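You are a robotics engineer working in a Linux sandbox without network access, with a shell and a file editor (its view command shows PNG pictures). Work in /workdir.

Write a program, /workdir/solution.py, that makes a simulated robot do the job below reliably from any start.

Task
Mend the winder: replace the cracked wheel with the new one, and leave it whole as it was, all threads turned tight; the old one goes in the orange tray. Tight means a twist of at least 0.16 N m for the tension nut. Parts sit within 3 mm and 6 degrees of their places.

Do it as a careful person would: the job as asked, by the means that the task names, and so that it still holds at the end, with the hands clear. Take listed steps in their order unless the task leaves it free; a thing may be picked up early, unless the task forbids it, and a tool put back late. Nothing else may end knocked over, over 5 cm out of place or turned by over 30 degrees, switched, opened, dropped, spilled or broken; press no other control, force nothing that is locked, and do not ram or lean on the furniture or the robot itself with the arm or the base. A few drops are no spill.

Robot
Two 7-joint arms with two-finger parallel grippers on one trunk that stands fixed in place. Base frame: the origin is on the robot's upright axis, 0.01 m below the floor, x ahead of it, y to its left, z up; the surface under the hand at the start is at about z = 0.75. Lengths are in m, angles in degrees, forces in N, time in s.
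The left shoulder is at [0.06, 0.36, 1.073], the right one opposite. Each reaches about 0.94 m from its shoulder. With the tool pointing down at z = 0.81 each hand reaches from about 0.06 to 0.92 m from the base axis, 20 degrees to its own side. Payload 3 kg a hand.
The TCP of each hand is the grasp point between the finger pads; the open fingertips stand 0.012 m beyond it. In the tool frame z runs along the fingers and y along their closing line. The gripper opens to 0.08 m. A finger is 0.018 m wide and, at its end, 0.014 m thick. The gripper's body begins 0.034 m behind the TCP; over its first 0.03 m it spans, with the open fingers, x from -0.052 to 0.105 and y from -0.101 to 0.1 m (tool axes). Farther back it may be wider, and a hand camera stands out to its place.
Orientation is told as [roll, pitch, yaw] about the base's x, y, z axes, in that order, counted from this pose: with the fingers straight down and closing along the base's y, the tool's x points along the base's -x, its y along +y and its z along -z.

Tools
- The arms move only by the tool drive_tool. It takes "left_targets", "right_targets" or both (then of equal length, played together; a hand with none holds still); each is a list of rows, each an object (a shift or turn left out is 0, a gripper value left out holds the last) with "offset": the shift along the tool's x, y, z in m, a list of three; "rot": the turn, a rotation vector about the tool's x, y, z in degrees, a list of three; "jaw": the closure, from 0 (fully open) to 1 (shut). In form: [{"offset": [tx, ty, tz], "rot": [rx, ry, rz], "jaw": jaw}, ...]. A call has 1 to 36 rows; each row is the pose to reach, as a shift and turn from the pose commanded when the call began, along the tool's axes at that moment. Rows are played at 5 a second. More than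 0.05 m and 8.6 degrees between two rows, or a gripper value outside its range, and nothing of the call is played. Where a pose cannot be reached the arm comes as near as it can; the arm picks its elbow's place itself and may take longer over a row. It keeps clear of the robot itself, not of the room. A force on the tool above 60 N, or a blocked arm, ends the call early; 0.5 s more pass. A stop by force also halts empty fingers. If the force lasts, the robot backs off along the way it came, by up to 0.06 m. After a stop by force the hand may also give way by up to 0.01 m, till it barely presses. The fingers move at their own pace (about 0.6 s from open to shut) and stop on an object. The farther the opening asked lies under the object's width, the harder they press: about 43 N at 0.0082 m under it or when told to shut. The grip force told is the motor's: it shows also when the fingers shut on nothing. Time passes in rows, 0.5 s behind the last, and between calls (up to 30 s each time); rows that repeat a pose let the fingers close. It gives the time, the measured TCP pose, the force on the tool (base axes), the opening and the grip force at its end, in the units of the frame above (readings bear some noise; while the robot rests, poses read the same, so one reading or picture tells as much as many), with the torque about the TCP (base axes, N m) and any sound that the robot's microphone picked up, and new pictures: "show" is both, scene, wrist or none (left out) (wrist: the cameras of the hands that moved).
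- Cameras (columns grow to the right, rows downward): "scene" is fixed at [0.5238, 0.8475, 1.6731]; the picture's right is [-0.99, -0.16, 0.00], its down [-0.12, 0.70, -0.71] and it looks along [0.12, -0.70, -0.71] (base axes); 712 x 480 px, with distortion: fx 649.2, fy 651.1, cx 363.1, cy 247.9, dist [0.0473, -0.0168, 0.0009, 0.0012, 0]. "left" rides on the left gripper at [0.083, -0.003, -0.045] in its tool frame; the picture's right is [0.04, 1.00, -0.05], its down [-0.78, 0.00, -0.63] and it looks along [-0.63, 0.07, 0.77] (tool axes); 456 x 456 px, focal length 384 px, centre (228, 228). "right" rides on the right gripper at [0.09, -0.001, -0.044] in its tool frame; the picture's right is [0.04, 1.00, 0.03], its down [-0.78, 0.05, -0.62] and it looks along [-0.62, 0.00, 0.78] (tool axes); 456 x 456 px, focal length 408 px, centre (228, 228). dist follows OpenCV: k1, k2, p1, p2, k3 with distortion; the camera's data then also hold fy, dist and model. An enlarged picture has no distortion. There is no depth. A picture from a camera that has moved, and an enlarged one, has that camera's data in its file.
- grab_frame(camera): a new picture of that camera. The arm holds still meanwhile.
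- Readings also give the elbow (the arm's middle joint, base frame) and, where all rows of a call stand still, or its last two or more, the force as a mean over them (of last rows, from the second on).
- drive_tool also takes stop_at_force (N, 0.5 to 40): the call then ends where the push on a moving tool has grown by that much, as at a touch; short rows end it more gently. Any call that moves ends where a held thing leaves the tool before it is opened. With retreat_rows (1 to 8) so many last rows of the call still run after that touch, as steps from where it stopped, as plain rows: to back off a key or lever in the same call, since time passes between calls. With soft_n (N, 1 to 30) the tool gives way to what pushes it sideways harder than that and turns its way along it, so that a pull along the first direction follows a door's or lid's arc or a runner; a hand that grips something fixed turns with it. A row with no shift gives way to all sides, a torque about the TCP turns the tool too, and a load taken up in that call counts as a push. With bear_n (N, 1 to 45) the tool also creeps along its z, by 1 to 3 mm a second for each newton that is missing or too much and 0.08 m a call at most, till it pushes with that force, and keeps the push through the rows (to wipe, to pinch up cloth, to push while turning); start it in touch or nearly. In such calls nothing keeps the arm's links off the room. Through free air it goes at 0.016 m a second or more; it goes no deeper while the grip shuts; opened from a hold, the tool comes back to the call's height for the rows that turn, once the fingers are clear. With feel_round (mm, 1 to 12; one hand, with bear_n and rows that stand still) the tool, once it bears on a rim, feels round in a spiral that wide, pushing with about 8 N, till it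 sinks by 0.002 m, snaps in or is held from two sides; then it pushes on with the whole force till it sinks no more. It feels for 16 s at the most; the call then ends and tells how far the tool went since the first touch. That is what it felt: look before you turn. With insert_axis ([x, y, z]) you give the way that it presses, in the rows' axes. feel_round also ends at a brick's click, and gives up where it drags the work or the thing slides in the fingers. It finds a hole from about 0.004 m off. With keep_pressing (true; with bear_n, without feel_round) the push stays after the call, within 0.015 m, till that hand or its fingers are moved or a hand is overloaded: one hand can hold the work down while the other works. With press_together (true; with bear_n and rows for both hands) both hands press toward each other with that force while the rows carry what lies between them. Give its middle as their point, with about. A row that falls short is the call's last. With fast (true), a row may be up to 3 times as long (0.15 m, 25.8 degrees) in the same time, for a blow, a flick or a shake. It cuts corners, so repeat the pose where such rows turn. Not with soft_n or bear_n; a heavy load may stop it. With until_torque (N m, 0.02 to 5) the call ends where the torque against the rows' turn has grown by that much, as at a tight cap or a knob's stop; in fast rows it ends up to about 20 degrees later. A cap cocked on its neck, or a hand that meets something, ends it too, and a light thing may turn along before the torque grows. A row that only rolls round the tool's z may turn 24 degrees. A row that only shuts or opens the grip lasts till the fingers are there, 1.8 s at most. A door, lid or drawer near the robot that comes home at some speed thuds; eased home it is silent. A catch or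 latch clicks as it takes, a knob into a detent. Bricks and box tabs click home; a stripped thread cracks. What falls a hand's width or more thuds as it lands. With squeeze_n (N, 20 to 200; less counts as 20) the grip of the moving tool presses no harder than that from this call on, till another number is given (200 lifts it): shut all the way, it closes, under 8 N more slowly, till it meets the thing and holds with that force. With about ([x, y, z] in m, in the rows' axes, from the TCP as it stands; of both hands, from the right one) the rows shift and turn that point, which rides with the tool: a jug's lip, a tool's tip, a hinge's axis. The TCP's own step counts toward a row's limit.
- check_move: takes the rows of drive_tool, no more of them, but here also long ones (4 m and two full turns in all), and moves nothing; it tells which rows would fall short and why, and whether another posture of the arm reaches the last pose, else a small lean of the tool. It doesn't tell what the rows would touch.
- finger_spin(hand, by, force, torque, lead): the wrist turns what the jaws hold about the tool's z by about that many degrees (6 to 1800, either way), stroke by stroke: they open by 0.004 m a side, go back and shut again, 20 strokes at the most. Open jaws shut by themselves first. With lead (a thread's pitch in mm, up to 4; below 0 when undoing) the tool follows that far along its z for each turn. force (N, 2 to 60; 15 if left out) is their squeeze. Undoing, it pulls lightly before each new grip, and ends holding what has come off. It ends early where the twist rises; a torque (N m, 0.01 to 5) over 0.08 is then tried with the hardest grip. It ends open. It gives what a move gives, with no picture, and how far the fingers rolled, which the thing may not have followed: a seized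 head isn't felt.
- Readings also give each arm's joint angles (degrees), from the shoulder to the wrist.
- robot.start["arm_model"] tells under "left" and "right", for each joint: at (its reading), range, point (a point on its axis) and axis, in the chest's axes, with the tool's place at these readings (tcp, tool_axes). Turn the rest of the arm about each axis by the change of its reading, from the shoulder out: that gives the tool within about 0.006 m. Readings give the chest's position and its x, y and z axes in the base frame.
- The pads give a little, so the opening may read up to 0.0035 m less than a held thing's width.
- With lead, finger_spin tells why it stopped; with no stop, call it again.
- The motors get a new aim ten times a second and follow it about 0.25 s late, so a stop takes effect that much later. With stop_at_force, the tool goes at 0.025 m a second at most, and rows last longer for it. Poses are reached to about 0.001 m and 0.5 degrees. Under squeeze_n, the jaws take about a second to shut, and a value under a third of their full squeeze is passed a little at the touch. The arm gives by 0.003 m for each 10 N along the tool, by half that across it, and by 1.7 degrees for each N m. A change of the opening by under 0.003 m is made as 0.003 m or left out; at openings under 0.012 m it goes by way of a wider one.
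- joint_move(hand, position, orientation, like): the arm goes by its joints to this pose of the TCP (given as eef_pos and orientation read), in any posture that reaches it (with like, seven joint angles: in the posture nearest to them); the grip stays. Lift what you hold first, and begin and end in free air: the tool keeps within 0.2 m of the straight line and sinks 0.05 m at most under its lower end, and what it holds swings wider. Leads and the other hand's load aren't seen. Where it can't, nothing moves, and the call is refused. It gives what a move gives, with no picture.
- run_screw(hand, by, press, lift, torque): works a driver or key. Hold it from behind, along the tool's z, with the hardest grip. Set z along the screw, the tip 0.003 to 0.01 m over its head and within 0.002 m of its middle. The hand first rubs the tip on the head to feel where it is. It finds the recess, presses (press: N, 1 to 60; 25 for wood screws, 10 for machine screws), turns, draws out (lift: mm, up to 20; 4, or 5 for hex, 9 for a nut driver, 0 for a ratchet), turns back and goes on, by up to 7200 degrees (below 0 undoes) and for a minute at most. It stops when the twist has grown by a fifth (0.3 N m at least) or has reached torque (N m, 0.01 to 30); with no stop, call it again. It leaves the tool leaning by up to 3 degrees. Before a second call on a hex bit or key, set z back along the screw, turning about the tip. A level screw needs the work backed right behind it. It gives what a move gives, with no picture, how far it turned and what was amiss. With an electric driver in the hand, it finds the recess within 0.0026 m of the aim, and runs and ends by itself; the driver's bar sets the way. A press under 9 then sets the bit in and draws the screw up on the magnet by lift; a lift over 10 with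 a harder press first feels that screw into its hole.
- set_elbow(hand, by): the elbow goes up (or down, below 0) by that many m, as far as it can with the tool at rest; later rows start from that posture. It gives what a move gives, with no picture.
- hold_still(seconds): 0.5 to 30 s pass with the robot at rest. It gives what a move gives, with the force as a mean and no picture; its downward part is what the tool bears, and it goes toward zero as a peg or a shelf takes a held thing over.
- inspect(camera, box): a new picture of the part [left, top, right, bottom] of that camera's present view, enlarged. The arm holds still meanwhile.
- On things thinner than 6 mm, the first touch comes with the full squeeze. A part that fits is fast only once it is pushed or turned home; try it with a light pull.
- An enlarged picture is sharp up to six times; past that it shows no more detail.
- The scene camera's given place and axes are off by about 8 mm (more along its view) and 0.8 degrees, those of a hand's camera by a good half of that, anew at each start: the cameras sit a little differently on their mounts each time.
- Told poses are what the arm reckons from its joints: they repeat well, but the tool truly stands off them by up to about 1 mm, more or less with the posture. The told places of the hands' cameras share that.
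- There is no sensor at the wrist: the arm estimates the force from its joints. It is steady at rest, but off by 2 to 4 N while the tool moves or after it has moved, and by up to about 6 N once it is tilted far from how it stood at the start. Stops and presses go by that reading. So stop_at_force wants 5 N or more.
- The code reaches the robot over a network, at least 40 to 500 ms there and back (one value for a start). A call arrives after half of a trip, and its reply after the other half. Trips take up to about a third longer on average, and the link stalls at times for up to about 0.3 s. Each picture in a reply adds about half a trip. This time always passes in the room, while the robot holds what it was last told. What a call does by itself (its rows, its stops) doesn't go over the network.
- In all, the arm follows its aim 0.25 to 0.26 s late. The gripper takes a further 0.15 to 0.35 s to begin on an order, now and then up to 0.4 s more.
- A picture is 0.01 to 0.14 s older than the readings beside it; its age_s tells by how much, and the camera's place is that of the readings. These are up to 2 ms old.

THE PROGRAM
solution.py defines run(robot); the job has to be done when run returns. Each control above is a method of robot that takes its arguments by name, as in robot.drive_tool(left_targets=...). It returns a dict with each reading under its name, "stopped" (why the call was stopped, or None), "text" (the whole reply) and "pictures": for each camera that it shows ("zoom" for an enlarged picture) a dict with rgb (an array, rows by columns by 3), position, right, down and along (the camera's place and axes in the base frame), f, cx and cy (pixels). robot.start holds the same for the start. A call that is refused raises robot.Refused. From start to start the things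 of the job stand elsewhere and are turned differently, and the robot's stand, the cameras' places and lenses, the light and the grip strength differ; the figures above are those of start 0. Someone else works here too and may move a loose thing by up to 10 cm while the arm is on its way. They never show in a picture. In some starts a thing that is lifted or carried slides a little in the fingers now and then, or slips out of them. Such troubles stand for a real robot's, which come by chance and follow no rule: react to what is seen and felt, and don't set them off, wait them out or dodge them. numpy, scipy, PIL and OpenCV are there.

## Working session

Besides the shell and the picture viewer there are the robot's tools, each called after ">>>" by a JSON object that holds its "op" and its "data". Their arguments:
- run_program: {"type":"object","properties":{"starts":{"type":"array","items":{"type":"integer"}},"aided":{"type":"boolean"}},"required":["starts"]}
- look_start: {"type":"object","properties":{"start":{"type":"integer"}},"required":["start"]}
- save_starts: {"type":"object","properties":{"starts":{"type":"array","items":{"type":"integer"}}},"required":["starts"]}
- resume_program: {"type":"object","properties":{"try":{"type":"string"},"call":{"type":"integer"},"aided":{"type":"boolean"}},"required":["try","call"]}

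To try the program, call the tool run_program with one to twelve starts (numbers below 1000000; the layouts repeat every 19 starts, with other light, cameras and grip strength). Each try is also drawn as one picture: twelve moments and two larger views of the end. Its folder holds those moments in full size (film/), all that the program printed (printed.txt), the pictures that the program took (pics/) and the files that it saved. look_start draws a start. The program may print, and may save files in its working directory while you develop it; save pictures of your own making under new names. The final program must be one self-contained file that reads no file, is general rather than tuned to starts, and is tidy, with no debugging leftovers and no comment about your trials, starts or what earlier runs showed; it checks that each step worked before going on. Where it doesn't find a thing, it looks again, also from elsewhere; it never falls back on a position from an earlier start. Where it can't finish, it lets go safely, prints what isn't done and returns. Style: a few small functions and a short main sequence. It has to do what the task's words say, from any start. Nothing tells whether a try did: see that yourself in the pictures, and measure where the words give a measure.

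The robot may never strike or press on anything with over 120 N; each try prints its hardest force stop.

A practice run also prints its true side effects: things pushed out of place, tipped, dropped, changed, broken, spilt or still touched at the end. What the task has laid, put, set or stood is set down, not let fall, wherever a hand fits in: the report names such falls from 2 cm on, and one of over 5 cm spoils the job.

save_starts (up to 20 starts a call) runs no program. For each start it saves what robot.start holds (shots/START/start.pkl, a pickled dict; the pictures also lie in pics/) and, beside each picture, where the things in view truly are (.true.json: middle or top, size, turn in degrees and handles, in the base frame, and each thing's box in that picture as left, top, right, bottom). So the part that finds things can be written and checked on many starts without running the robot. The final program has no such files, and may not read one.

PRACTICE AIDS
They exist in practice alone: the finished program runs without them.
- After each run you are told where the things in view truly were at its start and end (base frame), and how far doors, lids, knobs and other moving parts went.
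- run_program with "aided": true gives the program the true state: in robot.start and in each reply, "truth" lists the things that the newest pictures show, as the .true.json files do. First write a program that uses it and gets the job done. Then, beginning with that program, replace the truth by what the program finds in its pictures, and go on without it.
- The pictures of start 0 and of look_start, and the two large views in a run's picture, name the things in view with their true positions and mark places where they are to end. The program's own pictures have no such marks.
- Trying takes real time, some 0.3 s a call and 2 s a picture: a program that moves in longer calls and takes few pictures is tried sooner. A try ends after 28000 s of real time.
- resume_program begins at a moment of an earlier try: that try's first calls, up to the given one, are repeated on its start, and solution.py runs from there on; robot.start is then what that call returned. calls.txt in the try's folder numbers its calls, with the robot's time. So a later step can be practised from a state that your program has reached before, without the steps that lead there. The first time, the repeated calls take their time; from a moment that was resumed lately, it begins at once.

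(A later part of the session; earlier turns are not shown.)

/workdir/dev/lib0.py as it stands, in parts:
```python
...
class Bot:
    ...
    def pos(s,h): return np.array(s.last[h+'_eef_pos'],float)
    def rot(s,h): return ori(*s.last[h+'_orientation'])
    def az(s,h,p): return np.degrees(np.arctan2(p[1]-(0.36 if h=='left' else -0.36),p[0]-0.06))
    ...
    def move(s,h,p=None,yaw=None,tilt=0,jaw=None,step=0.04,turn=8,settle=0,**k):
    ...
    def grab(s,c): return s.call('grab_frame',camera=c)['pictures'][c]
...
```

```bash
cd /workdir; ls; ls dev runs; cat dev/lib0.py; cat dev/aided1.py
```

```text
dev
pics
runs
shots
solution.py
start0
dev:
aided1.py
lg.sh
lib0.py
m.png
m1.png
m2.png
m3.png
mont.py
reach.py
sum.py

runs:
002_start2
004_start3
005_start3
006_start3
007_start3
008_start3
009_start14
009_start16
009_start5
009_start7
010_start12
010_start14
010_start16
010_start18
010_start24
010_start26
010_start33
010_start4
010_start5
010_start6
010_start7
010_start9
011_start24
import numpy as np, cv2, pickle, time
from scipy.spatial.transform import Rotation as Rot
R0=np.diag([-1.,1.,-1.]); Z=np.array([0,0,1.])
def ori(roll=0,pitch=0,yaw=0): return Rot.from_euler('xyz',[roll,pitch,yaw],degrees=True).as_matrix()@R0
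def extra(r):
    return [l for l in r['text'].split('\n') if not l.startswith(('t:','left_','right_','chest','right joints','left joints','stops so'))]
class Bot:
    def __init__(s,robot):
        s.r=robot; s.last=robot.start; s.truth={}; s.note(robot.start); s.n=0
    def note(s,rep):
        if 'left_eef_pos' in rep: s.last=rep
        for t in rep.get('truth',None) or []:
            if isinstance(t,dict) and 'centre' in t: s.truth[t['name']]=t
        return rep
    def T(s,n):
        t=s.truth[n]; return (n,t['centre'],t['yaw'],t['tilt'],t['foot_top_z'])
    def call(s,name,**k):
        r=s.note(getattr(s.r,name)(**k))
        if name not in('grab_frame','inspect') and extra(r): print('   !',r.get('t'),[x[:110] for x in extra(r)])
        return r
    def pos(s,h): return np.array(s.last[h+'_eef_pos'],float)
    def rot(s,h): return ori(*s.last[h+'_orientation'])
    def az(s,h,p): return np.degrees(np.arctan2(p[1]-(0.36 if h=='left' else -0.36),p[0]-0.06))
    def yaw(s,h):
        y=s.last[h+'_orientation'][2]; g=s.az(h,s.pos(h))+s.last[h+'_joint angles'][6]*(1 if h=='left' else -1)
        return y+360*round((g-y)/360)
    def show(s,h,tag=''):
        l=s.last; print(tag,'t',l['t'],l[h+'_eef_pos'],l[h+'_orientation'],'F',l[h+'_force'],'M',l[h+'_moment'],'w',l[h+'_width'],l[h+'_finger_force'])
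    def move(s,h,p=None,yaw=None,tilt=0,jaw=None,step=0.04,turn=8,settle=0,**k):
        p0,Ra,y0=s.pos(h),s.rot(h),s.yaw(h); e0=np.array([*s.last[h+'_orientation'][:2],y0])
        p=p0 if p is None else np.array(p,float); e1=np.array([0,-tilt,y0 if yaw is None else yaw])
        d=Ra.T@(p-p0)
        n=int(max(1,np.ceil(np.linalg.norm(d)/step),np.ceil(np.linalg.norm(e1-e0)/turn)))
        n=min(n,36-settle)
        rows=[]
        for i in range(1,n+1):
            rows.append({'offset':(d*i/n).tolist(),'rot':Rot.from_matrix(Ra.T@ori(*(e0+(e1-e0)*i/n))).as_rotvec(degrees=True).tolist()})
        rows+=[dict(rows[-1]) for _ in range(settle)]
        if jaw is not None:
            for r in rows: r['jaw']=jaw
        return s.call('drive_tool',**{h+'_targets':rows},**k)
    def jaw(s,h,w,**k):
        return s.call('drive_tool',**{h+'_targets':[{'jaw':float(np.clip(1-w/0.08,0,1))}]},**k)
    def grab(s,c): return s.call('grab_frame',camera=c)['pictures'][c]
    def zoom(s,c,pic,P,half):
        u,v=proj(pic,P); H,W=pic['rgb'].shape[:2]
        u=np.clip(u,half,W-half); v=np.clip(v,half,H-half)
        box=[int(u-half),int(v-half),int(u+half),int(v+half)]
        return s.call('inspect',camera=c,box=box)['pictures']['zoom']
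def proj(c,P):
    d=np.array(P)-c['position']; z=d@c['along']
    return np.array([c['cx']+c['f']*(d@c['right'])/z,c['cy']+c.get('fy',c['f'])*(d@c['down'])/z])
PART={'tension nut':(0.028,0.015,0.090,0.013),'tension spring':(0.0165,0.018,0.072,0.015),'pressure disc':(0.032,0.008,0.064,0.0131),'cracked wheel':(0.038,0.013,0.051,0.0185),'new wheel':(0.038,0.013,0.051,0.0185)}
def clearance(pts,p,yaw,w):
    c,s=np.cos(np.radians(yaw)),np.sin(np.radians(yaw)); d=pts-p
    x=-(d[:,0]*c+d[:,1]*s); y=-d[:,0]*s+d[:,1]*c; best=1
    for x0,x1,yy,zb in[(-.011,.011,w/2+.018,-.012),(-.052,.035,.101,.034),(0,.11,.022,.030)]:
        best=min(best,np.sqrt(np.maximum(0,np.maximum(x0-x,x-x1))**2+np.maximum(0,abs(y)-yy)**2+np.maximum(0,zb-d[:,2])**2).min())
    return best
def run(robot):
    import contextlib
    with open('log.txt','w') as f, contextlib.redirect_stdout(f): job(robot)
def job(robot):
    b=Bot(robot); T=b.T; t00=time.time()
    C=lambda n:np.array(b.truth[n]['centre'])
    w=b.truth['bobbin winder']; s=w['size'][0]/0.19; z0=w['foot_top_z'][0]
    h='left' if w['centre'][1]>0 else 'right'
    S=np.array([0.06,0.36 if h=='left' else -0.36,0])
    reach=lambda p:np.linalg.norm((p-S)[:2])
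    if max(reach(C('new wheel')),reach(C('orange tray')))>0.78:
        h='right' if h=='left' else 'left'; S[1]*=-1
    print('hand',h,'s',s,'z0',z0)
    seen={}
    def look(tag,cam=None):
        b.grab(cam or h)
        for n,t in b.truth.items():
            c=np.array(t['centre'])
            if (n in PART or n in('bobbin winder','orange tray','leaflet')) and n in seen and np.linalg.norm(c-seen[n])>0.0015: print('    moved',tag,T(n),'tcp-c',np.round(b.pos(h)-c,4))
            seen[n]=c
    look('start','scene')
    def obst(skip=None):
        P=[]
        for n,t in b.truth.items():
            if n==skip or n=='leaflet': continue
            a=np.radians(t['yaw']); u=np.array([np.cos(a),np.sin(a),0]); v=np.array([-u[1],u[0],0]); c=np.array(t['centre'])*[1,1,0]
            top=t['foot_top_z'][1]
            if n=='bobbin winder':
                top=z0+0.046*s
                P+=[c+Z*(z0+0.1*s),c-u*0.062*s+Z*(z0+0.09*s),c+u*0.062*s+Z*(z0+0.07*s)]
            P+=[c+u*i*t['size'][0]+v*j*t['size'][1]+Z*top for i in np.linspace(-.5,.5,9) for j in np.linspace(-.5,.5,7)]
        return np.array(P)
    def bestyaw(p,n,pair=False):
        az=b.az(h,p); O=obst(n); sg=1 if h=='right' else -1
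        ys=az+sg*np.arange(-100,101,10.)
        f=lambda y:min(clearance(O,p,y,0.056),0.02)-abs(y-az)*2e-5
        if pair:
            y=max(ys[:-9],key=lambda y:min(f(y),f(y+sg*90))); return sorted([y,y+sg*90],key=f)
        return max(ys,key=f)
    high=z0+0.14
    def over(p,yaw,jaw=None):
        if b.pos(h)[2]<high-0.005: b.move(h,b.pos(h)*[1,1,0]+Z*high)
        b.move(h,p*[1,1,0]+Z*high,yaw,jaw=jaw)
    def held(n): return b.last[h+'_finger_force']>5 and b.last[h+'_width']>0.012
    def wyaw():
        az=b.az(h,C('bobbin winder')); y=b.truth['bobbin winder']['yaw']+90
        return y
    def pick(n):
        D,H,seat,g=PART[n]
        for k in range(4):
            look('prepick','scene'); c=C(n)
            on=np.linalg.norm((c-C('bobbin winder'))[:2])<0.006
            if b.truth[n]['tilt'] not in(0,1,2,179,180): print('TILTED',T(n))
            ys=[wyaw()] if on else bestyaw(c,n,True)
            for y in ys:
                over(c,y,1-(D*s+0.016)/0.08); look('over'); 
                if np.linalg.norm(C(n)-c)>0.004: print('   MOVED'); break
                c=C(n); p=c*[1,1,0]+Z*(b.truth[n]['foot_top_z'][0]+g*(s if 'wheel' in n else 1))
                b.move(h,p+Z*0.012,y,settle=1); b.move(h,p,y,step=0.004,stop_at_force=8)
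                b.jaw(h,0,squeeze_n=25); b.show(h,'grip '+n)
                if y!=ys[-1]: b.jaw(h,D*s+0.016)
            else:
                look('gripped')
                b.move(h,b.pos(h)*[1,1,0]+Z*high,step=0.006 if on else 0.03,**({'stop_at_force':10} if on else {})); b.show(h,'lifted'); look('lifted')
                if held(n) and b.pos(h)[2]<high-0.01: print('BLOCKED'); b.jaw(h,D*s+0.012); continue
                if held(n): return True
        return False
    def put(n,p,zs):
        D,H,seat,g=PART[n]; g*=s if 'wheel' in n else 1
        p=p*[1,1,0]+Z*(zs+g); y=bestyaw(p,n); over(p,y); look('carried')
        if not held(n): return False
        b.move(h,p+Z*0.008,y); b.move(h,p-Z*0.005,y,step=0.002,stop_at_force=5); b.show(h,'put '+n)
        ok=held(n); b.jaw(h,D*s+0.012); b.move(h,p+Z*0.05); look('put'); return ok
    def spot():
        O=obst(); K=np.array([C(n) for n in('bobbin winder','orange tray')]+[N0])
        G=[np.array([x,y,z0+0.013]) for x in np.arange(K[:,0].min()-0.02,K[:,0].max()+0.03,0.015) for y in np.arange(K[:,1].min()-0.06,K[:,1].max(),0.015)]
        f=lambda p:min(0.012,min(max(clearance(O,p,b.az(h,p)+a+d,0.07) for d in(0,180) if abs(a+d)<=100) for a in(0,-90)))-0.01*np.linalg.norm(p-K[0])
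        return max([p for p in G if reach(p)<0.76],key=f)
    def fit(n):
        D,H,seat,g=PART[n]; g*=s if 'wheel' in n else 1
        A=C('bobbin winder')*[1,1,0]; y=wyaw(); over(A,y); look('carried')
        if not held(n): return False
        A=C('bobbin winder')*[1,1,0]
        b.move(h,A+Z*(z0+0.1*s+g+0.004),y,settle=2); b.show(h,'prefit')
        b.move(h,A+Z*(z0+seat*s+g-0.002),y,step=0.003,stop_at_force=5); b.show(h,'fit '+n); print('   above seat',round(b.pos(h)[2]-(z0+seat*s+g),4)); look('fit')
        if n!='tension nut' and b.pos(h)[2]>z0+0.095*s+g:
            r=b.call('drive_tool',**{h+'_targets':[{}]*3},bear_n=5,feel_round=5); b.show(h,'felt'); print(extra(r)); look('felt')
            b.move(h,b.pos(h)*[1,1,0]+Z*(z0+seat*s+g-0.002),y,step=0.003,stop_at_force=5)
        ok=held(n)
        if n!='tension nut': b.jaw(h,D*s+0.012); over(A,y); look('fitted')
        return ok
    N0=C('new wheel'); o='left' if h=='right' else 'right'; b.move(o,[0.38,0.5 if o=='left' else -0.5,1.1])
    c=C('tension nut'); over(c,wyaw(),0.42); look('over'); c=C('tension nut')
    p=c*[1,1,0]+Z*(z0+0.09*s+0.013)
    b.move(h,p,settle=2)
    for i in range(7):
        r=b.call('finger_spin',hand=h,by=-1800,lead=-1.0,force=25); b.show(h,'spin')
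        if held(0): break
    print('real',time.time()-t00)
    b.move(h,b.pos(h)*[1,1,0]+Z*high); look('nut up')
    for n in['tension nut','tension spring','pressure disc','cracked wheel']:
        for k in range(3):
            if not(n=='tension nut' and k==0 and held(n)) and not pick(n): return
            if n=='cracked wheel':
                if put(n,C('orange tray'),z0+0.004): break
            elif put(n,spot(),z0): break
    for n in['new wheel','pressure disc','tension spring','tension nut']:
        for k in range(3):
            if not pick(n): return
            if fit(n): break
    print('real',time.time()-t00)
    for i in range(7):
        r=b.call('finger_spin',hand=h,by=1800,lead=1.0,force=25,torque=0.25); b.show(h,'spin'); look('spin'); print(T('tension nut'),T('bobbin winder'))
        if r['stopped']: break
    b.move(h,b.pos(h)+Z*0.12); look('end','scene')
    for n in PART: print(T(n))
    print('real',time.time()-t00)
```

```bash
cd /workdir; cat dev/mont.py dev/sum.py dev/reach.py dev/lg.sh; cat shots/0/pics/000_scene.true.json | head -c 5000; python dev/reach.py
```

```text
import sys,cv2,numpy as np
def montage(ims,cols,scale=1.0,labels=None):
    h=max(i.shape[0] for i in ims);w=max(i.shape[1] for i in ims)
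    rows=-(-len(ims)//cols)
    M=np.zeros((rows*h,cols*w,3),np.uint8)
    for k,i in enumerate(ims):
        r,c=divmod(k,cols);M[r*h:r*h+i.shape[0],c*w:c*w+i.shape[1]]=i
        if labels: cv2.putText(M,str(labels[k]),(c*w+4,r*h+16),0,0.55,(0,255,255),2)
    return cv2.resize(M,None,fx=scale,fy=scale,interpolation=cv2.INTER_AREA if scale<1 else cv2.INTER_CUBIC)
if __name__=='__main__':
    out,cols,scale=sys.argv[1],int(sys.argv[2]),float(sys.argv[3])
    fs=sys.argv[4:]
    cv2.imwrite(out,montage([cv2.imread(f) for f in fs],cols,scale,[f.replace('shots/','').replace('/pics','').replace('.png','')[-28:] for f in fs]))
import json,sys,pickle
import numpy as np
for s in map(int,sys.argv[1:]):
    d=pickle.load(open(f'shots/{s}/start.pkl','rb'))
    T=json.load(open(f'shots/{s}/pics/000_scene.true.json'))['things']
    print('---',s,'L',d['left_eef_pos'],d['left_orientation'],'R',d['right_eef_pos'],d['right_orientation'],'cam',d['pictures']['scene']['position'],d['pictures']['scene']['rgb'].shape, 'chest',d['chest position'], d['pictures']['left']['f'],d['pictures']['right']['f'])
    for t in T:
        print('   ',t['name'],t.get('centre',t.get('top')),t['size'],t['yaw'],t.get('tilt'),t.get('foot_top_z'))
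import json,sys,pickle,os
import numpy as np
S={'L':np.array([0.06,0.36]),'R':np.array([0.06,-0.36])}
for s in sorted(map(int,os.listdir('shots')),key=lambda s:(s%19,s)):
    T={}
    for c in['scene','left','right']:
        T.update({t['name']:t for t in json.load(open(f'shots/{s}/pics/000_{c}.true.json'))['things'] if 'centre' in t})
    o=f'{s:3d} '
    for n in['bobbin winder','new wheel','orange tray']:
        if n not in T: o+=' ---- '; continue
        c=np.array(T[n]['centre'][:2]); o+=f"{n[-5:]} {c[0]:.3f} {c[1]:6.3f} y{T[n]['yaw']:5.0f} L{np.linalg.norm(c-S['L']):.2f} R{np.linalg.norm(c-S['R']):.2f} | "
    w=T['bobbin winder']; o+=f"s {w['size'][0]/0.19:.3f} z {w['foot_top_z'][0]}"
    if 'leaflet' in T: o+=f" leaf {T['leaflet']['centre']} {T['leaflet']['yaw']}"
    print(o)
# usage: lg.sh run from to
sed -n "$2,$3p" runs/$1/log.txt | sed 's/stopped in row [0-9]* ([a-z]* hand): the force on the tool changed.*/TOUCH/; s/; the commanded.*//; s/(the readings.*//; s/M \[[^]]*\]//' | cut -c1-${4:-170}
{"time_s": 0.0, "things": [{"name": "bobbin winder", "centre": [0.659, -0.044, 0.796], "size": [0.176, 0.084, 0.093], "yaw": -59.0, "tilt": 0, "foot_top_z": [0.75, 0.843], "box": [345, 214, 407, 294]}, {"name": "new wheel", "centre": [0.712, -0.176, 0.756], "size": [0.035, 0.035, 0.012], "yaw": -62.0, "tilt": 0, "foot_top_z": [0.75, 0.762], "box": [354, 204, 364, 218]}, {"name": "pressure disc", "centre": [0.659, -0.044, 0.813], "size": [0.03, 0.028, 0.007], "yaw": -59.0, "tilt": 0, "foot_top_z": [0.809, 0.817], "box": [362, 231, 378, 244]}, {"name": "tension spring", "centre": [0.659, -0.044, 0.825], "size": [0.015, 0.015, 0.017], "yaw": -59.0, "tilt": 0, "foot_top_z": [0.817, 0.833], "box": [366, 231, 374, 238]}, {"name": "tension nut", "centre": [0.659, -0.044, 0.841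], "size": [0.026, 0.026, 0.014], "yaw": -59.0, "tilt": 0, "foot_top_z": [0.834, 0.848], "box": [363, 219, 377, 232]}, {"name": "cracked wheel", "centre": [0.659, -0.044, 0.803], "size": [0.035, 0.035, 0.012], "yaw": -59.0, "tilt": 0, "foot_top_z": [0.797, 0.809], "box": [361, 236, 379, 249]}, {"name": "orange tray", "top": [0.67, 0.192, 0.754], "size": [0.095, 0.079], "yaw": -114.0}, {"name": "orange tray", "centre": [0.67, 0.192, 0.762], "size": [0.109, 0.094, 0.024], "yaw": -114.0, "tilt": 0, "foot_top_z": [0.75, 0.774], "box": [303, 316, 380, 387]}, {"name": "binding nut", "centre": [0.699, 0.396, 0.774], "size": [0.024, 0.024, 0.014], "yaw": -104.0, "tilt": 0, "foot_top_z": [0.767, 0.78], "box": [289, 444, 306, 463]}, {"name": "binding strip", "centre": [0.81, 0.369, 0.771], "size": [0.056, 0.026, 0.008], "yaw": -104.0, "tilt": 0, "foot_top_z": [0.767, 0.775], "box": [214, 409, 249, 448]}, {"name": "card rest", "centre": [0.77, 0.427, 0.758], "size": [0.147, 0.266, 0.017], "yaw": -104.0, "tilt": 0, "foot_top_z": [0.75, 0.767], "box": [142, 402, 348, 497]}, {"name": "cream cotton swatch", "centre": [0.722, 0.488, 0.768], "size": [0.056, 0.145, 0.003], "yaw": -104.0, "tilt": 0, "foot_top_z": [0.767, 0.77], "box": [220, 476, 275, 497]}]}  0 inder 0.659 -0.044 y  -59 L0.72 R0.68 | wheel 0.712 -0.176 y  -62 L0.84 R0.68 |  tray 0.670  0.192 y -114 L0.63 R0.82 | s 0.926 z 0.75
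 19 inder 0.659 -0.044 y  -59 L0.72 R0.68 | wheel 0.712 -0.176 y  -62 L0.84 R0.68 |  tray 0.670  0.192 y -114 L0.63 R0.82 | s 0.926 z 0.75
 38 inder 0.659 -0.044 y  -59 L0.72 R0.68 | wheel 0.712 -0.176 y  -62 L0.84 R0.68 |  tray 0.670  0.192 y -114 L0.63 R0.82 | s 0.926 z 0.75
  1 inder 0.738 -0.065 y -111 L0.80 R0.74 | wheel 0.505  0.000 y -137 L0.57 R0.57 |  tray 0.590  0.220 y  -87 L0.55 R0.79 | s 0.963 z 0.744
 20 inder 0.738 -0.065 y -111 L0.80 R0.74 | wheel 0.505  0.000 y -137 L0.57 R0.57 |  tray 0.590  0.220 y  -87 L0.55 R0.79 | s 0.963 z 0.744 leaf [0.928, 0.019, 0.88] -86.0
  2 inder 0.763  0.165 y  -86 L0.73 R0.88 | wheel 0.812 -0.033 y  -18 L0.85 R0.82 |  tray 0.687  0.377 y  -96 L0.63 R0.97 | s 1.058 z 0.747
 21 inder 0.763  0.165 y  -86 L0.73 R0.88 | wheel 0.812 -0.033 y  -18 L0.85 R0.82 |  tray 0.687  0.377 y  -96 L0.63 R0.97 | s 1.058 z 0.747
  3 inder 0.667 -0.032 y  -96 L0.72 R0.69 | wheel 0.602 -0.227 y  111 L0.80 R0.56 |  tray 0.654  0.175 y  -96 L0.62 R0.80 | s 1.053 z 0.747
 22 inder 0.667 -0.032 y  -96 L0.72 R0.69 | wheel 0.602 -0.227 y  111 L0.80 R0.56 |  tray 0.654  0.175 y  -96 L0.62 R0.80 | s 1.053 z 0.747
  4 inder 0.617  0.012 y  -55 L0.66 R0.67 | wheel 0.650 -0.219 y -125 L0.83 R0.61 |  tray 0.570  0.212 y  -86 L0.53 R0.77 | s 1.005 z 0.736
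 23 inder 0.617  0.012 y  -55 L0.66 R0.67 | wheel 0.650 -0.219 y -125 L0.83 R0.61 |  tray 0.570  0.212 y  -86 L0.53 R0.77 | s 1.005 z 0.736
  5 inder 0.421  0.009 y  -80 L0.50 R0.52 | wheel 0.646 -0.092 y  167 L0.74 R0.64 |  tray 0.574  0.131 y -112 L0.56 R0.71 | s 1.026 z 0.733 leaf [0.842, 0.148, 0.863] -70.0
 24 inder 0.421  0.009 y  -80 L0.50 R0.52 | wheel 0.646 -0.092 y  167 L0.74 R0.64 |  tray 0.574  0.131 y -112 L0.56 R0.71 | s 1.026 z 0.733 leaf [0.842, 0.148, 0.863] -70.0
  6 inder 0.754  0.055 y  -82 L0.76 R0.81 | wheel 0.608  0.122 y   69 L0.60 R0.73 |  tray 0.623  0.251 y  -88 L0.57 R0.83 | s 1.000 z 0.746
 25 inder 0.754  0.055 y  -82 L0.76 R0.81 | wheel 0.608  0.122 y   69 L0.60 R0.73 |  tray 0.623  0.251 y  -88 L0.57 R0.83 | s 1.000 z 0.746
  7 inder 0.646  0.209 y  -30 L0.61 R0.82 | wheel 0.716  0.065 y -106 L0.72 R0.78 |  tray 0.565  0.382 y  -63 L0.51 R0.90 | s 0.995 z 0.742
 26 inder 0.646  0.209 y  -30 L0.61 R0.82 | wheel 0.716  0.065 y -106 L0.72 R0.78 |  tray 0.565  0.382 y  -63 L0.51 R0.90 | s 0.995 z 0.742
  8 inder 0.658 -0.181 y  -79 L0.81 R0.62 | wheel 0.829 -0.185 y -161 L0.94 R0.79 |  tray 0.682  0.057 y -100 L0.69 R0.75 | s 1.047 z 0.739
 27 inder 0.658 -0.181 y  -79 L0.81 R0.62 | wheel 0.829 -0.186 y -161 L0.94 R0.79 |  tray 0.682  0.057 y -100 L0.69 R0.75 | s 1.047 z 0.739
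  9 inder 0.603  0.007 y  -91 L0.65 R0.66 | wheel 0.634 -0.146 y -168 L0.77 R0.61 |  tray 0.639  0.209 y  -74 L0.60 R0.81 | s 0.979 z 0.738 leaf [0.879, 0.054, 0.875] -93.0
 28 inder 0.603  0.007 y  -91 L0.65 R0.66 | wheel 0.634 -0.146 y -168 L0.77 R0.61 |  tray 0.639  0.209 y  -74 L0.60 R0.81 | s 0.979 z 0.738
 10 inder 0.772 -0.077 y -110 L0.84 R0.77 | wheel 0.774 -0.247 y  125 L0.94 R0.72 |  tray 0.744  0.141 y  -71 L0.72 R0.85 | s 1.068 z 0.739
 29 inder 0.772 -0.077 y -110 L0.84 R0.77 | wheel 0.774 -0.247 y  125 L0.94 R0.72 |  tray 0.744  0.141 y  -71 L0.72 R0.85 | s 1.068 z 0.739
 11 inder 0.723 -0.009 y  -93 L0.76 R0.75 | wheel 0.845  0.081 y  155 L0.83 R0.90 |  tray 0.766  0.177 y  -81 L0.73 R0.89 | s 1.005 z 0.73
 30 inder 0.723 -0.009 y  -93 L0.76 R0.75 | wheel 0.845  0.081 y  155 L0.83 R0.90 |  tray 0.766  0.177 y  -81 L0.73 R0.89 | s 1.005 z 0.73
 12 inder 0.677 -0.276 y  -74 L0.89 R0.62 | wheel 0.621 -0.498 y -136 L1.03 R0.58 |  tray 0.666 -0.041 y  -87 L0.73 R0.68 | s 1.016 z 0.744
 31 inder 0.677 -0.276 y  -74 L0.89 R0.62 | wheel 0.621 -0.499 y -136 L1.03 R0.58 |  tray 0.666 -0.041 y  -87 L0.73 R0.68 | s 1.016 z 0.744 leaf [0.868, -0.353, 0.88] -101.0
 13 inder 0.734  0.078 y -122 L0.73 R0.80 | wheel 0.728 -0.102 y  180 L0.81 R0.72 |  tray 0.574  0.150 y -167 L0.56 R0.72 | s 1.074 z 0.748
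 32 inder 0.734  0.078 y -122 L0.73 R0.80 | wheel 0.728 -0.102 y  180 L0.81 R0.72 |  tray 0.574  0.149 y -167 L0.56 R0.72 | s 1.074 z 0.748
 14 inder 0.703  0.151 y -114 L0.68 R0.82 | wheel 0.597  0.002 y  -11 L0.65 R0.65 |  tray 0.581  0.376 y  -70 L0.52 R0.90 | s 1.058 z 0.746
 33 inder 0.703  0.151 y -114 L0.68 R0.82 | wheel 0.597  0.002 y  -11 L0.65 R0.65 |  tray 0.581  0.376 y  -70 L0.52 R0.90 | s 1.058 z 0.746
 15 inder 0.702  0.011 y  -81 L0.73 R0.74 | wheel 0.724 -0.228 y   31 L0.89 R0.68 |  tray 0.692  0.235 y  -97 L0.64 R0.87 | s 1.063 z 0.748
 34 inder 0.702  0.011 y  -81 L0.73 R0.74 | wheel 0.724 -0.228 y   31 L0.89 R0.68 |  tray 0.692  0.235 y  -97 L0.64 R0.87 | s 1.063 z 0.748 leaf [0.919, 0.101, 0.871] -79.0
 16 inder 0.555 -0.003 y  -54 L0.61 R0.61 | wheel 0.730 -0.199 y   94 L0.87 R0.69 |  tray 0.561  0.184 y  -81 L0.53 R0.74 | s 1.047 z 0.734 leaf [0.883, -0.021, 0.86] -92.0
 35 inder 0.555 -0.003 y  -54 L0.61 R0.61 | wheel 0.730 -0.199 y   94 L0.87 R0.69 |  tray 0.561  0.184 y  -81 L0.53 R0.74 | s 1.047 z 0.734 leaf [0.883, -0.021, 0.86] -92.0
 17 inder 0.767 -0.038 y  -83 L0.81 R0.78 | wheel 0.780 -0.175 y -114 L0.90 R0.74 |  tray 0.751  0.156 y  -84 L0.72 R0.86 | s 0.995 z 0.744
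 36 inder 0.767 -0.038 y  -83 L0.81 R0.78 | wheel 0.780 -0.175 y -114 L0.90 R0.74 |  tray 0.751  0.156 y  -84 L0.72 R0.86 | s 0.995 z 0.744
 18 inder 0.554 -0.115 y  -81 L0.69 R0.55 | wheel 0.458 -0.052 y   40 L0.57 R0.50 |  tray 0.586  0.111 y  -98 L0.58 R0.71 | s 1.016 z 0.749
 37 inder 0.554 -0.115 y  -81 L0.69 R0.55 | wheel 0.458 -0.052 y   40 L0.57 R0.50 |  tray 0.586  0.111 y  -98 L0.58 R0.71 | s 1.016 z 0.749 leaf [0.88, 0.024, 0.882] -96.0
```

```bash
cd /workdir; python dev/mont.py dev/m.png 3 0.75 shots/{0,2,5,8,11,12}/pics/000_scene.png; ls runs/010_start4/pics | head -100 | tr '\n' ' '
```

```text
000_left.json 000_left.png 000_right.json 000_right.png 000_scene.json 000_scene.png 001_scene.json 001_scene.png 005_right.json 005_right.png 014_right.json 014_right.png 016_right.json 016_right.png 022_right.json 022_right.png 023_scene.json 023_scene.png 026_right.json 026_right.png 030_right.json 030_right.png 032_right.json 032_right.png 035_right.json 035_right.png 040_right.json 040_right.png 041_scene.json 041_scene.png 044_right.json 044_right.png 048_right.json 048_right.png 050_right.json 050_right.png 053_right.json 053_right.png 058_right.json 058_right.png 059_scene.json 059_scene.png 062_right.json 062_right.png 066_right.json 066_right.png 068_right.json 068_right.png 071_right.json 071_right.png 076_right.json 076_right.png 077_scene.json 077_scene.png 080_right.json 080_right.png 088_right.json 088_right.png 092_right.json 092_right.png 094_right.json 094_right.png 096_right.json 096_right.png 100_right.json 100_right.png 104_right.json 104_right.png 105_scene.json 105_scene.png 107_right.json 107_right.png 114_right.json 114_right.png 119_right.json 119_right.png 121_right.json 121_right.png 123_right.json 123_right.png 126_right.json 126_right.png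 130_right.json 130_right.png 131_scene.json 131_scene.png 133_right.json 133_right.png 140_right.json 140_right.png 141_scene.json 141_scene.png 143_right.json 143_right.png 150_right.json 150_right.png 155_right.json 155_right.png 157_right.json 157_right.png 
```

View /workdir/dev/m.png

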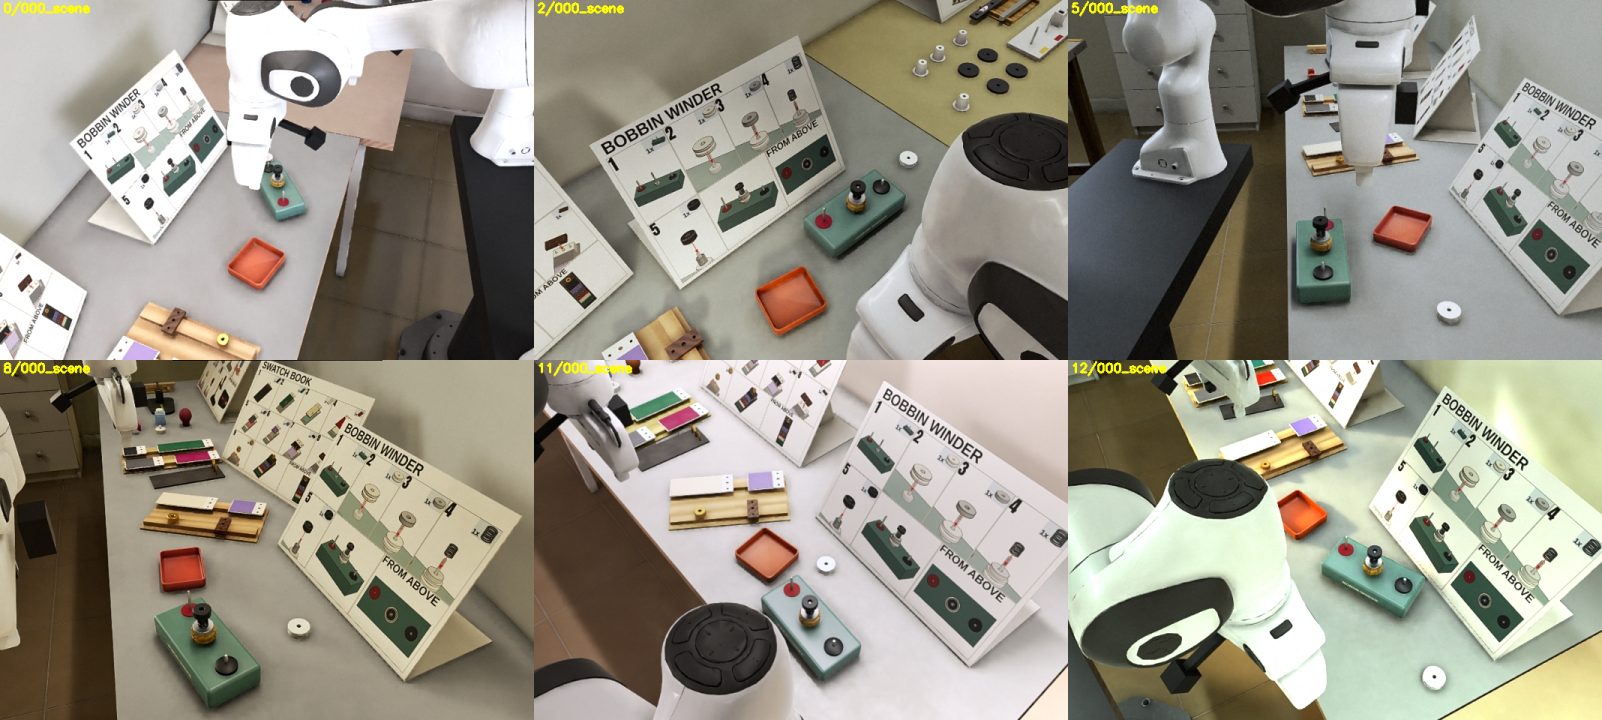

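```bash
cd /workdir; python dev/mont.py dev/m.png 6 0.62 runs/010_start4/pics/{005,014,022,026,030,032,040,044,058,062,076,080,092,094,100,104,130,143}_right.png; cat runs/010_start4/pics/005_right.json; ls runs/002_start2/pics runs/005_start3/pics runs/007_start3/pics | grep png | tr '\n' ' '
```

```text
{"position": [0.5435, -0.0425, 0.923], "right": [-0.5755, 0.8154, -0.0638], "down": [0.6734, 0.5166, 0.5288], "along": [0.4642, 0.2613, -0.8463], "f": 379.8, "cx": 228.0, "cy": 228.0, "age_s": 0.033}000_left.png 000_right.png 000_scene.png 002_right.png 003_zoom.png 005_right.png 006_zoom.png 009_right.png 010_zoom.png 012_right.png 016_right.png 017_zoom.png 019_scene.png 020_zoom.png 021_zoom.png 022_zoom.png 033_right.png 034_right.png 037_right.png 039_right.png 040_zoom.png 041_scene.png 042_zoom.png 040_right.png 047_right.png 048_zoom.png 055_right.png 057_right.png 064_right.png 065_zoom.png 071_right.png 073_right.png 080_right.png 081_zoom.png 087_right.png 090_right.png 096_right.png 097_zoom.png 100_right.png 101_zoom.png 115_right.png 116_zoom.png 
```

View /workdir/dev/m.png

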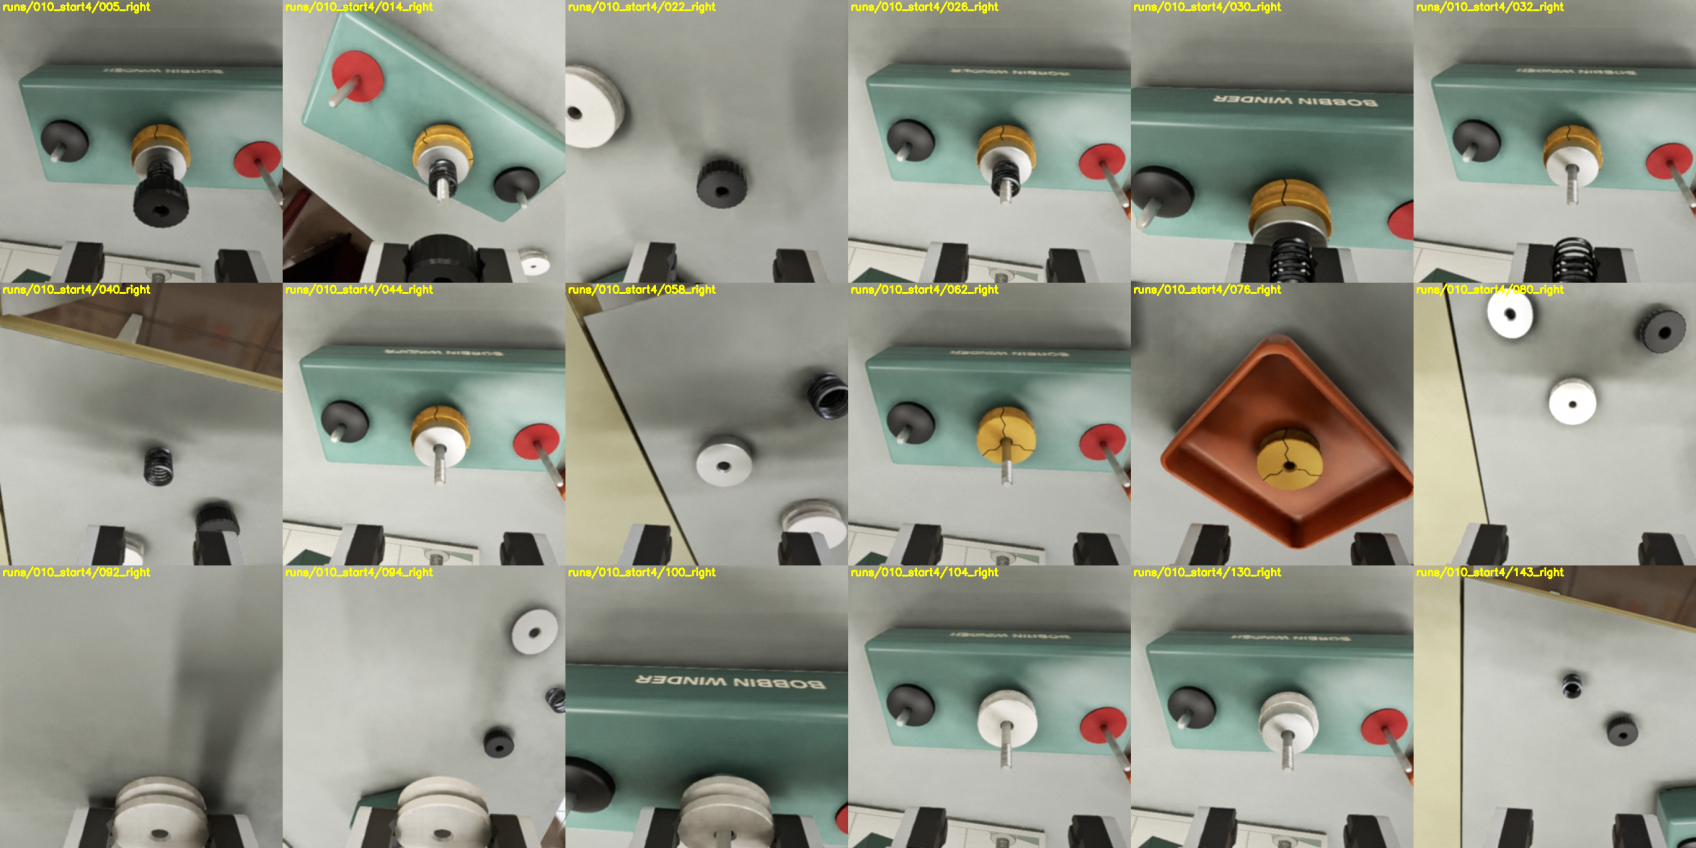

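```bash
cd /workdir; cat > dev/collect.py <<'EOF'
def run(robot):
    import contextlib
    with open('log.txt','w') as f, contextlib.redirect_stdout(f): job(robot)
def job(robot):
    b=Bot(robot); D=[]
    def snap(h,tag):
        p=b.grab(h); D.append(dict(tag=tag,hand=h,pic={k:np.array(v) if k!='model' else v for k,v in p.items()},pos=b.pos(h),R=b.rot(h),joints=b.last[h+'_joint angles'],truth=dict(b.truth))); return p
    b.move('left',[0.385,0.36,1.15],0); snap('left','surveyA')
    b.move('right',[0.385,-0.36,1.15],0); snap('right','surveyA')
    b.move('right',[0.53,-0.34,1.15],0,tilt=-20); snap('right','surveyB')
    b.move('left',[0.53,0.34,1.15],0,tilt=-20); snap('left','surveyB')
    b.move('left',[0.385,0.45,1.15],0)
    b.move('right',[0.53,0,1.15],0,tilt=-20); snap('right','surveyB')
    b.move('right',[0.385,0,1.15],0); snap('right','surveyA')
    b.move('right',[0.385,-0.45,1.15],0)
    C=lambda n:np.array(b.truth[n]['centre'])
    w=b.truth['bobbin winder']; s=w['size'][0]/0.19; z0=w['foot_top_z'][0]
    near=lambda p:'left' if p[1]>0 else 'right'
    def go(h,p,yaw):
        S=np.array([0.06,0.36 if h=='left' else -0.36,p[2]]); d=np.linalg.norm(p-S)
        b.move(h,S+(p-S)*min(1,0.79/d),yaw,settle=2)
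    def park(h): b.move(h,[0.385,0.45 if h=='left' else -0.45,1.15],0)
    c=C('bobbin winder'); h=near(c); y0=w['yaw']+90
    for dy,fx,fy,dz in[(0,0,0,0),(0,-0.06,0,0),(0,0,0,0.08),(-50,0,0,0),(50,0,0,0),(180 if h=='right' else -180,0,0,0)]:
        y=y0+dy; az=b.az(h,c); y=np.clip(y,az-(105 if h=='right' else 195),az+(195 if h=='right' else 105))
        a=np.radians(y); c=C('bobbin winder')
        go(h,np.array([c[0]+fx*np.cos(a),c[1]+fx*np.sin(a),z0+0.044*s+0.13+dz]),y); snap(h,'winder')
    for n,top in[('new wheel',0.013),('orange tray',0.03)]:
        c=C(n)
        if near(c)!=h: park(h); h=near(c)
        for dy in([-90,0,90] if n=='new wheel' else [0]):
            c=C(n); go(h,np.array([c[0],c[1],z0+top+0.13]),b.az(h,c)+dy); snap(h,n)
    pickle.dump(D,open('data.pkl','wb'))
EOF
cat dev/lib0.py dev/collect.py > solution.py
```

```text
(no output)
```

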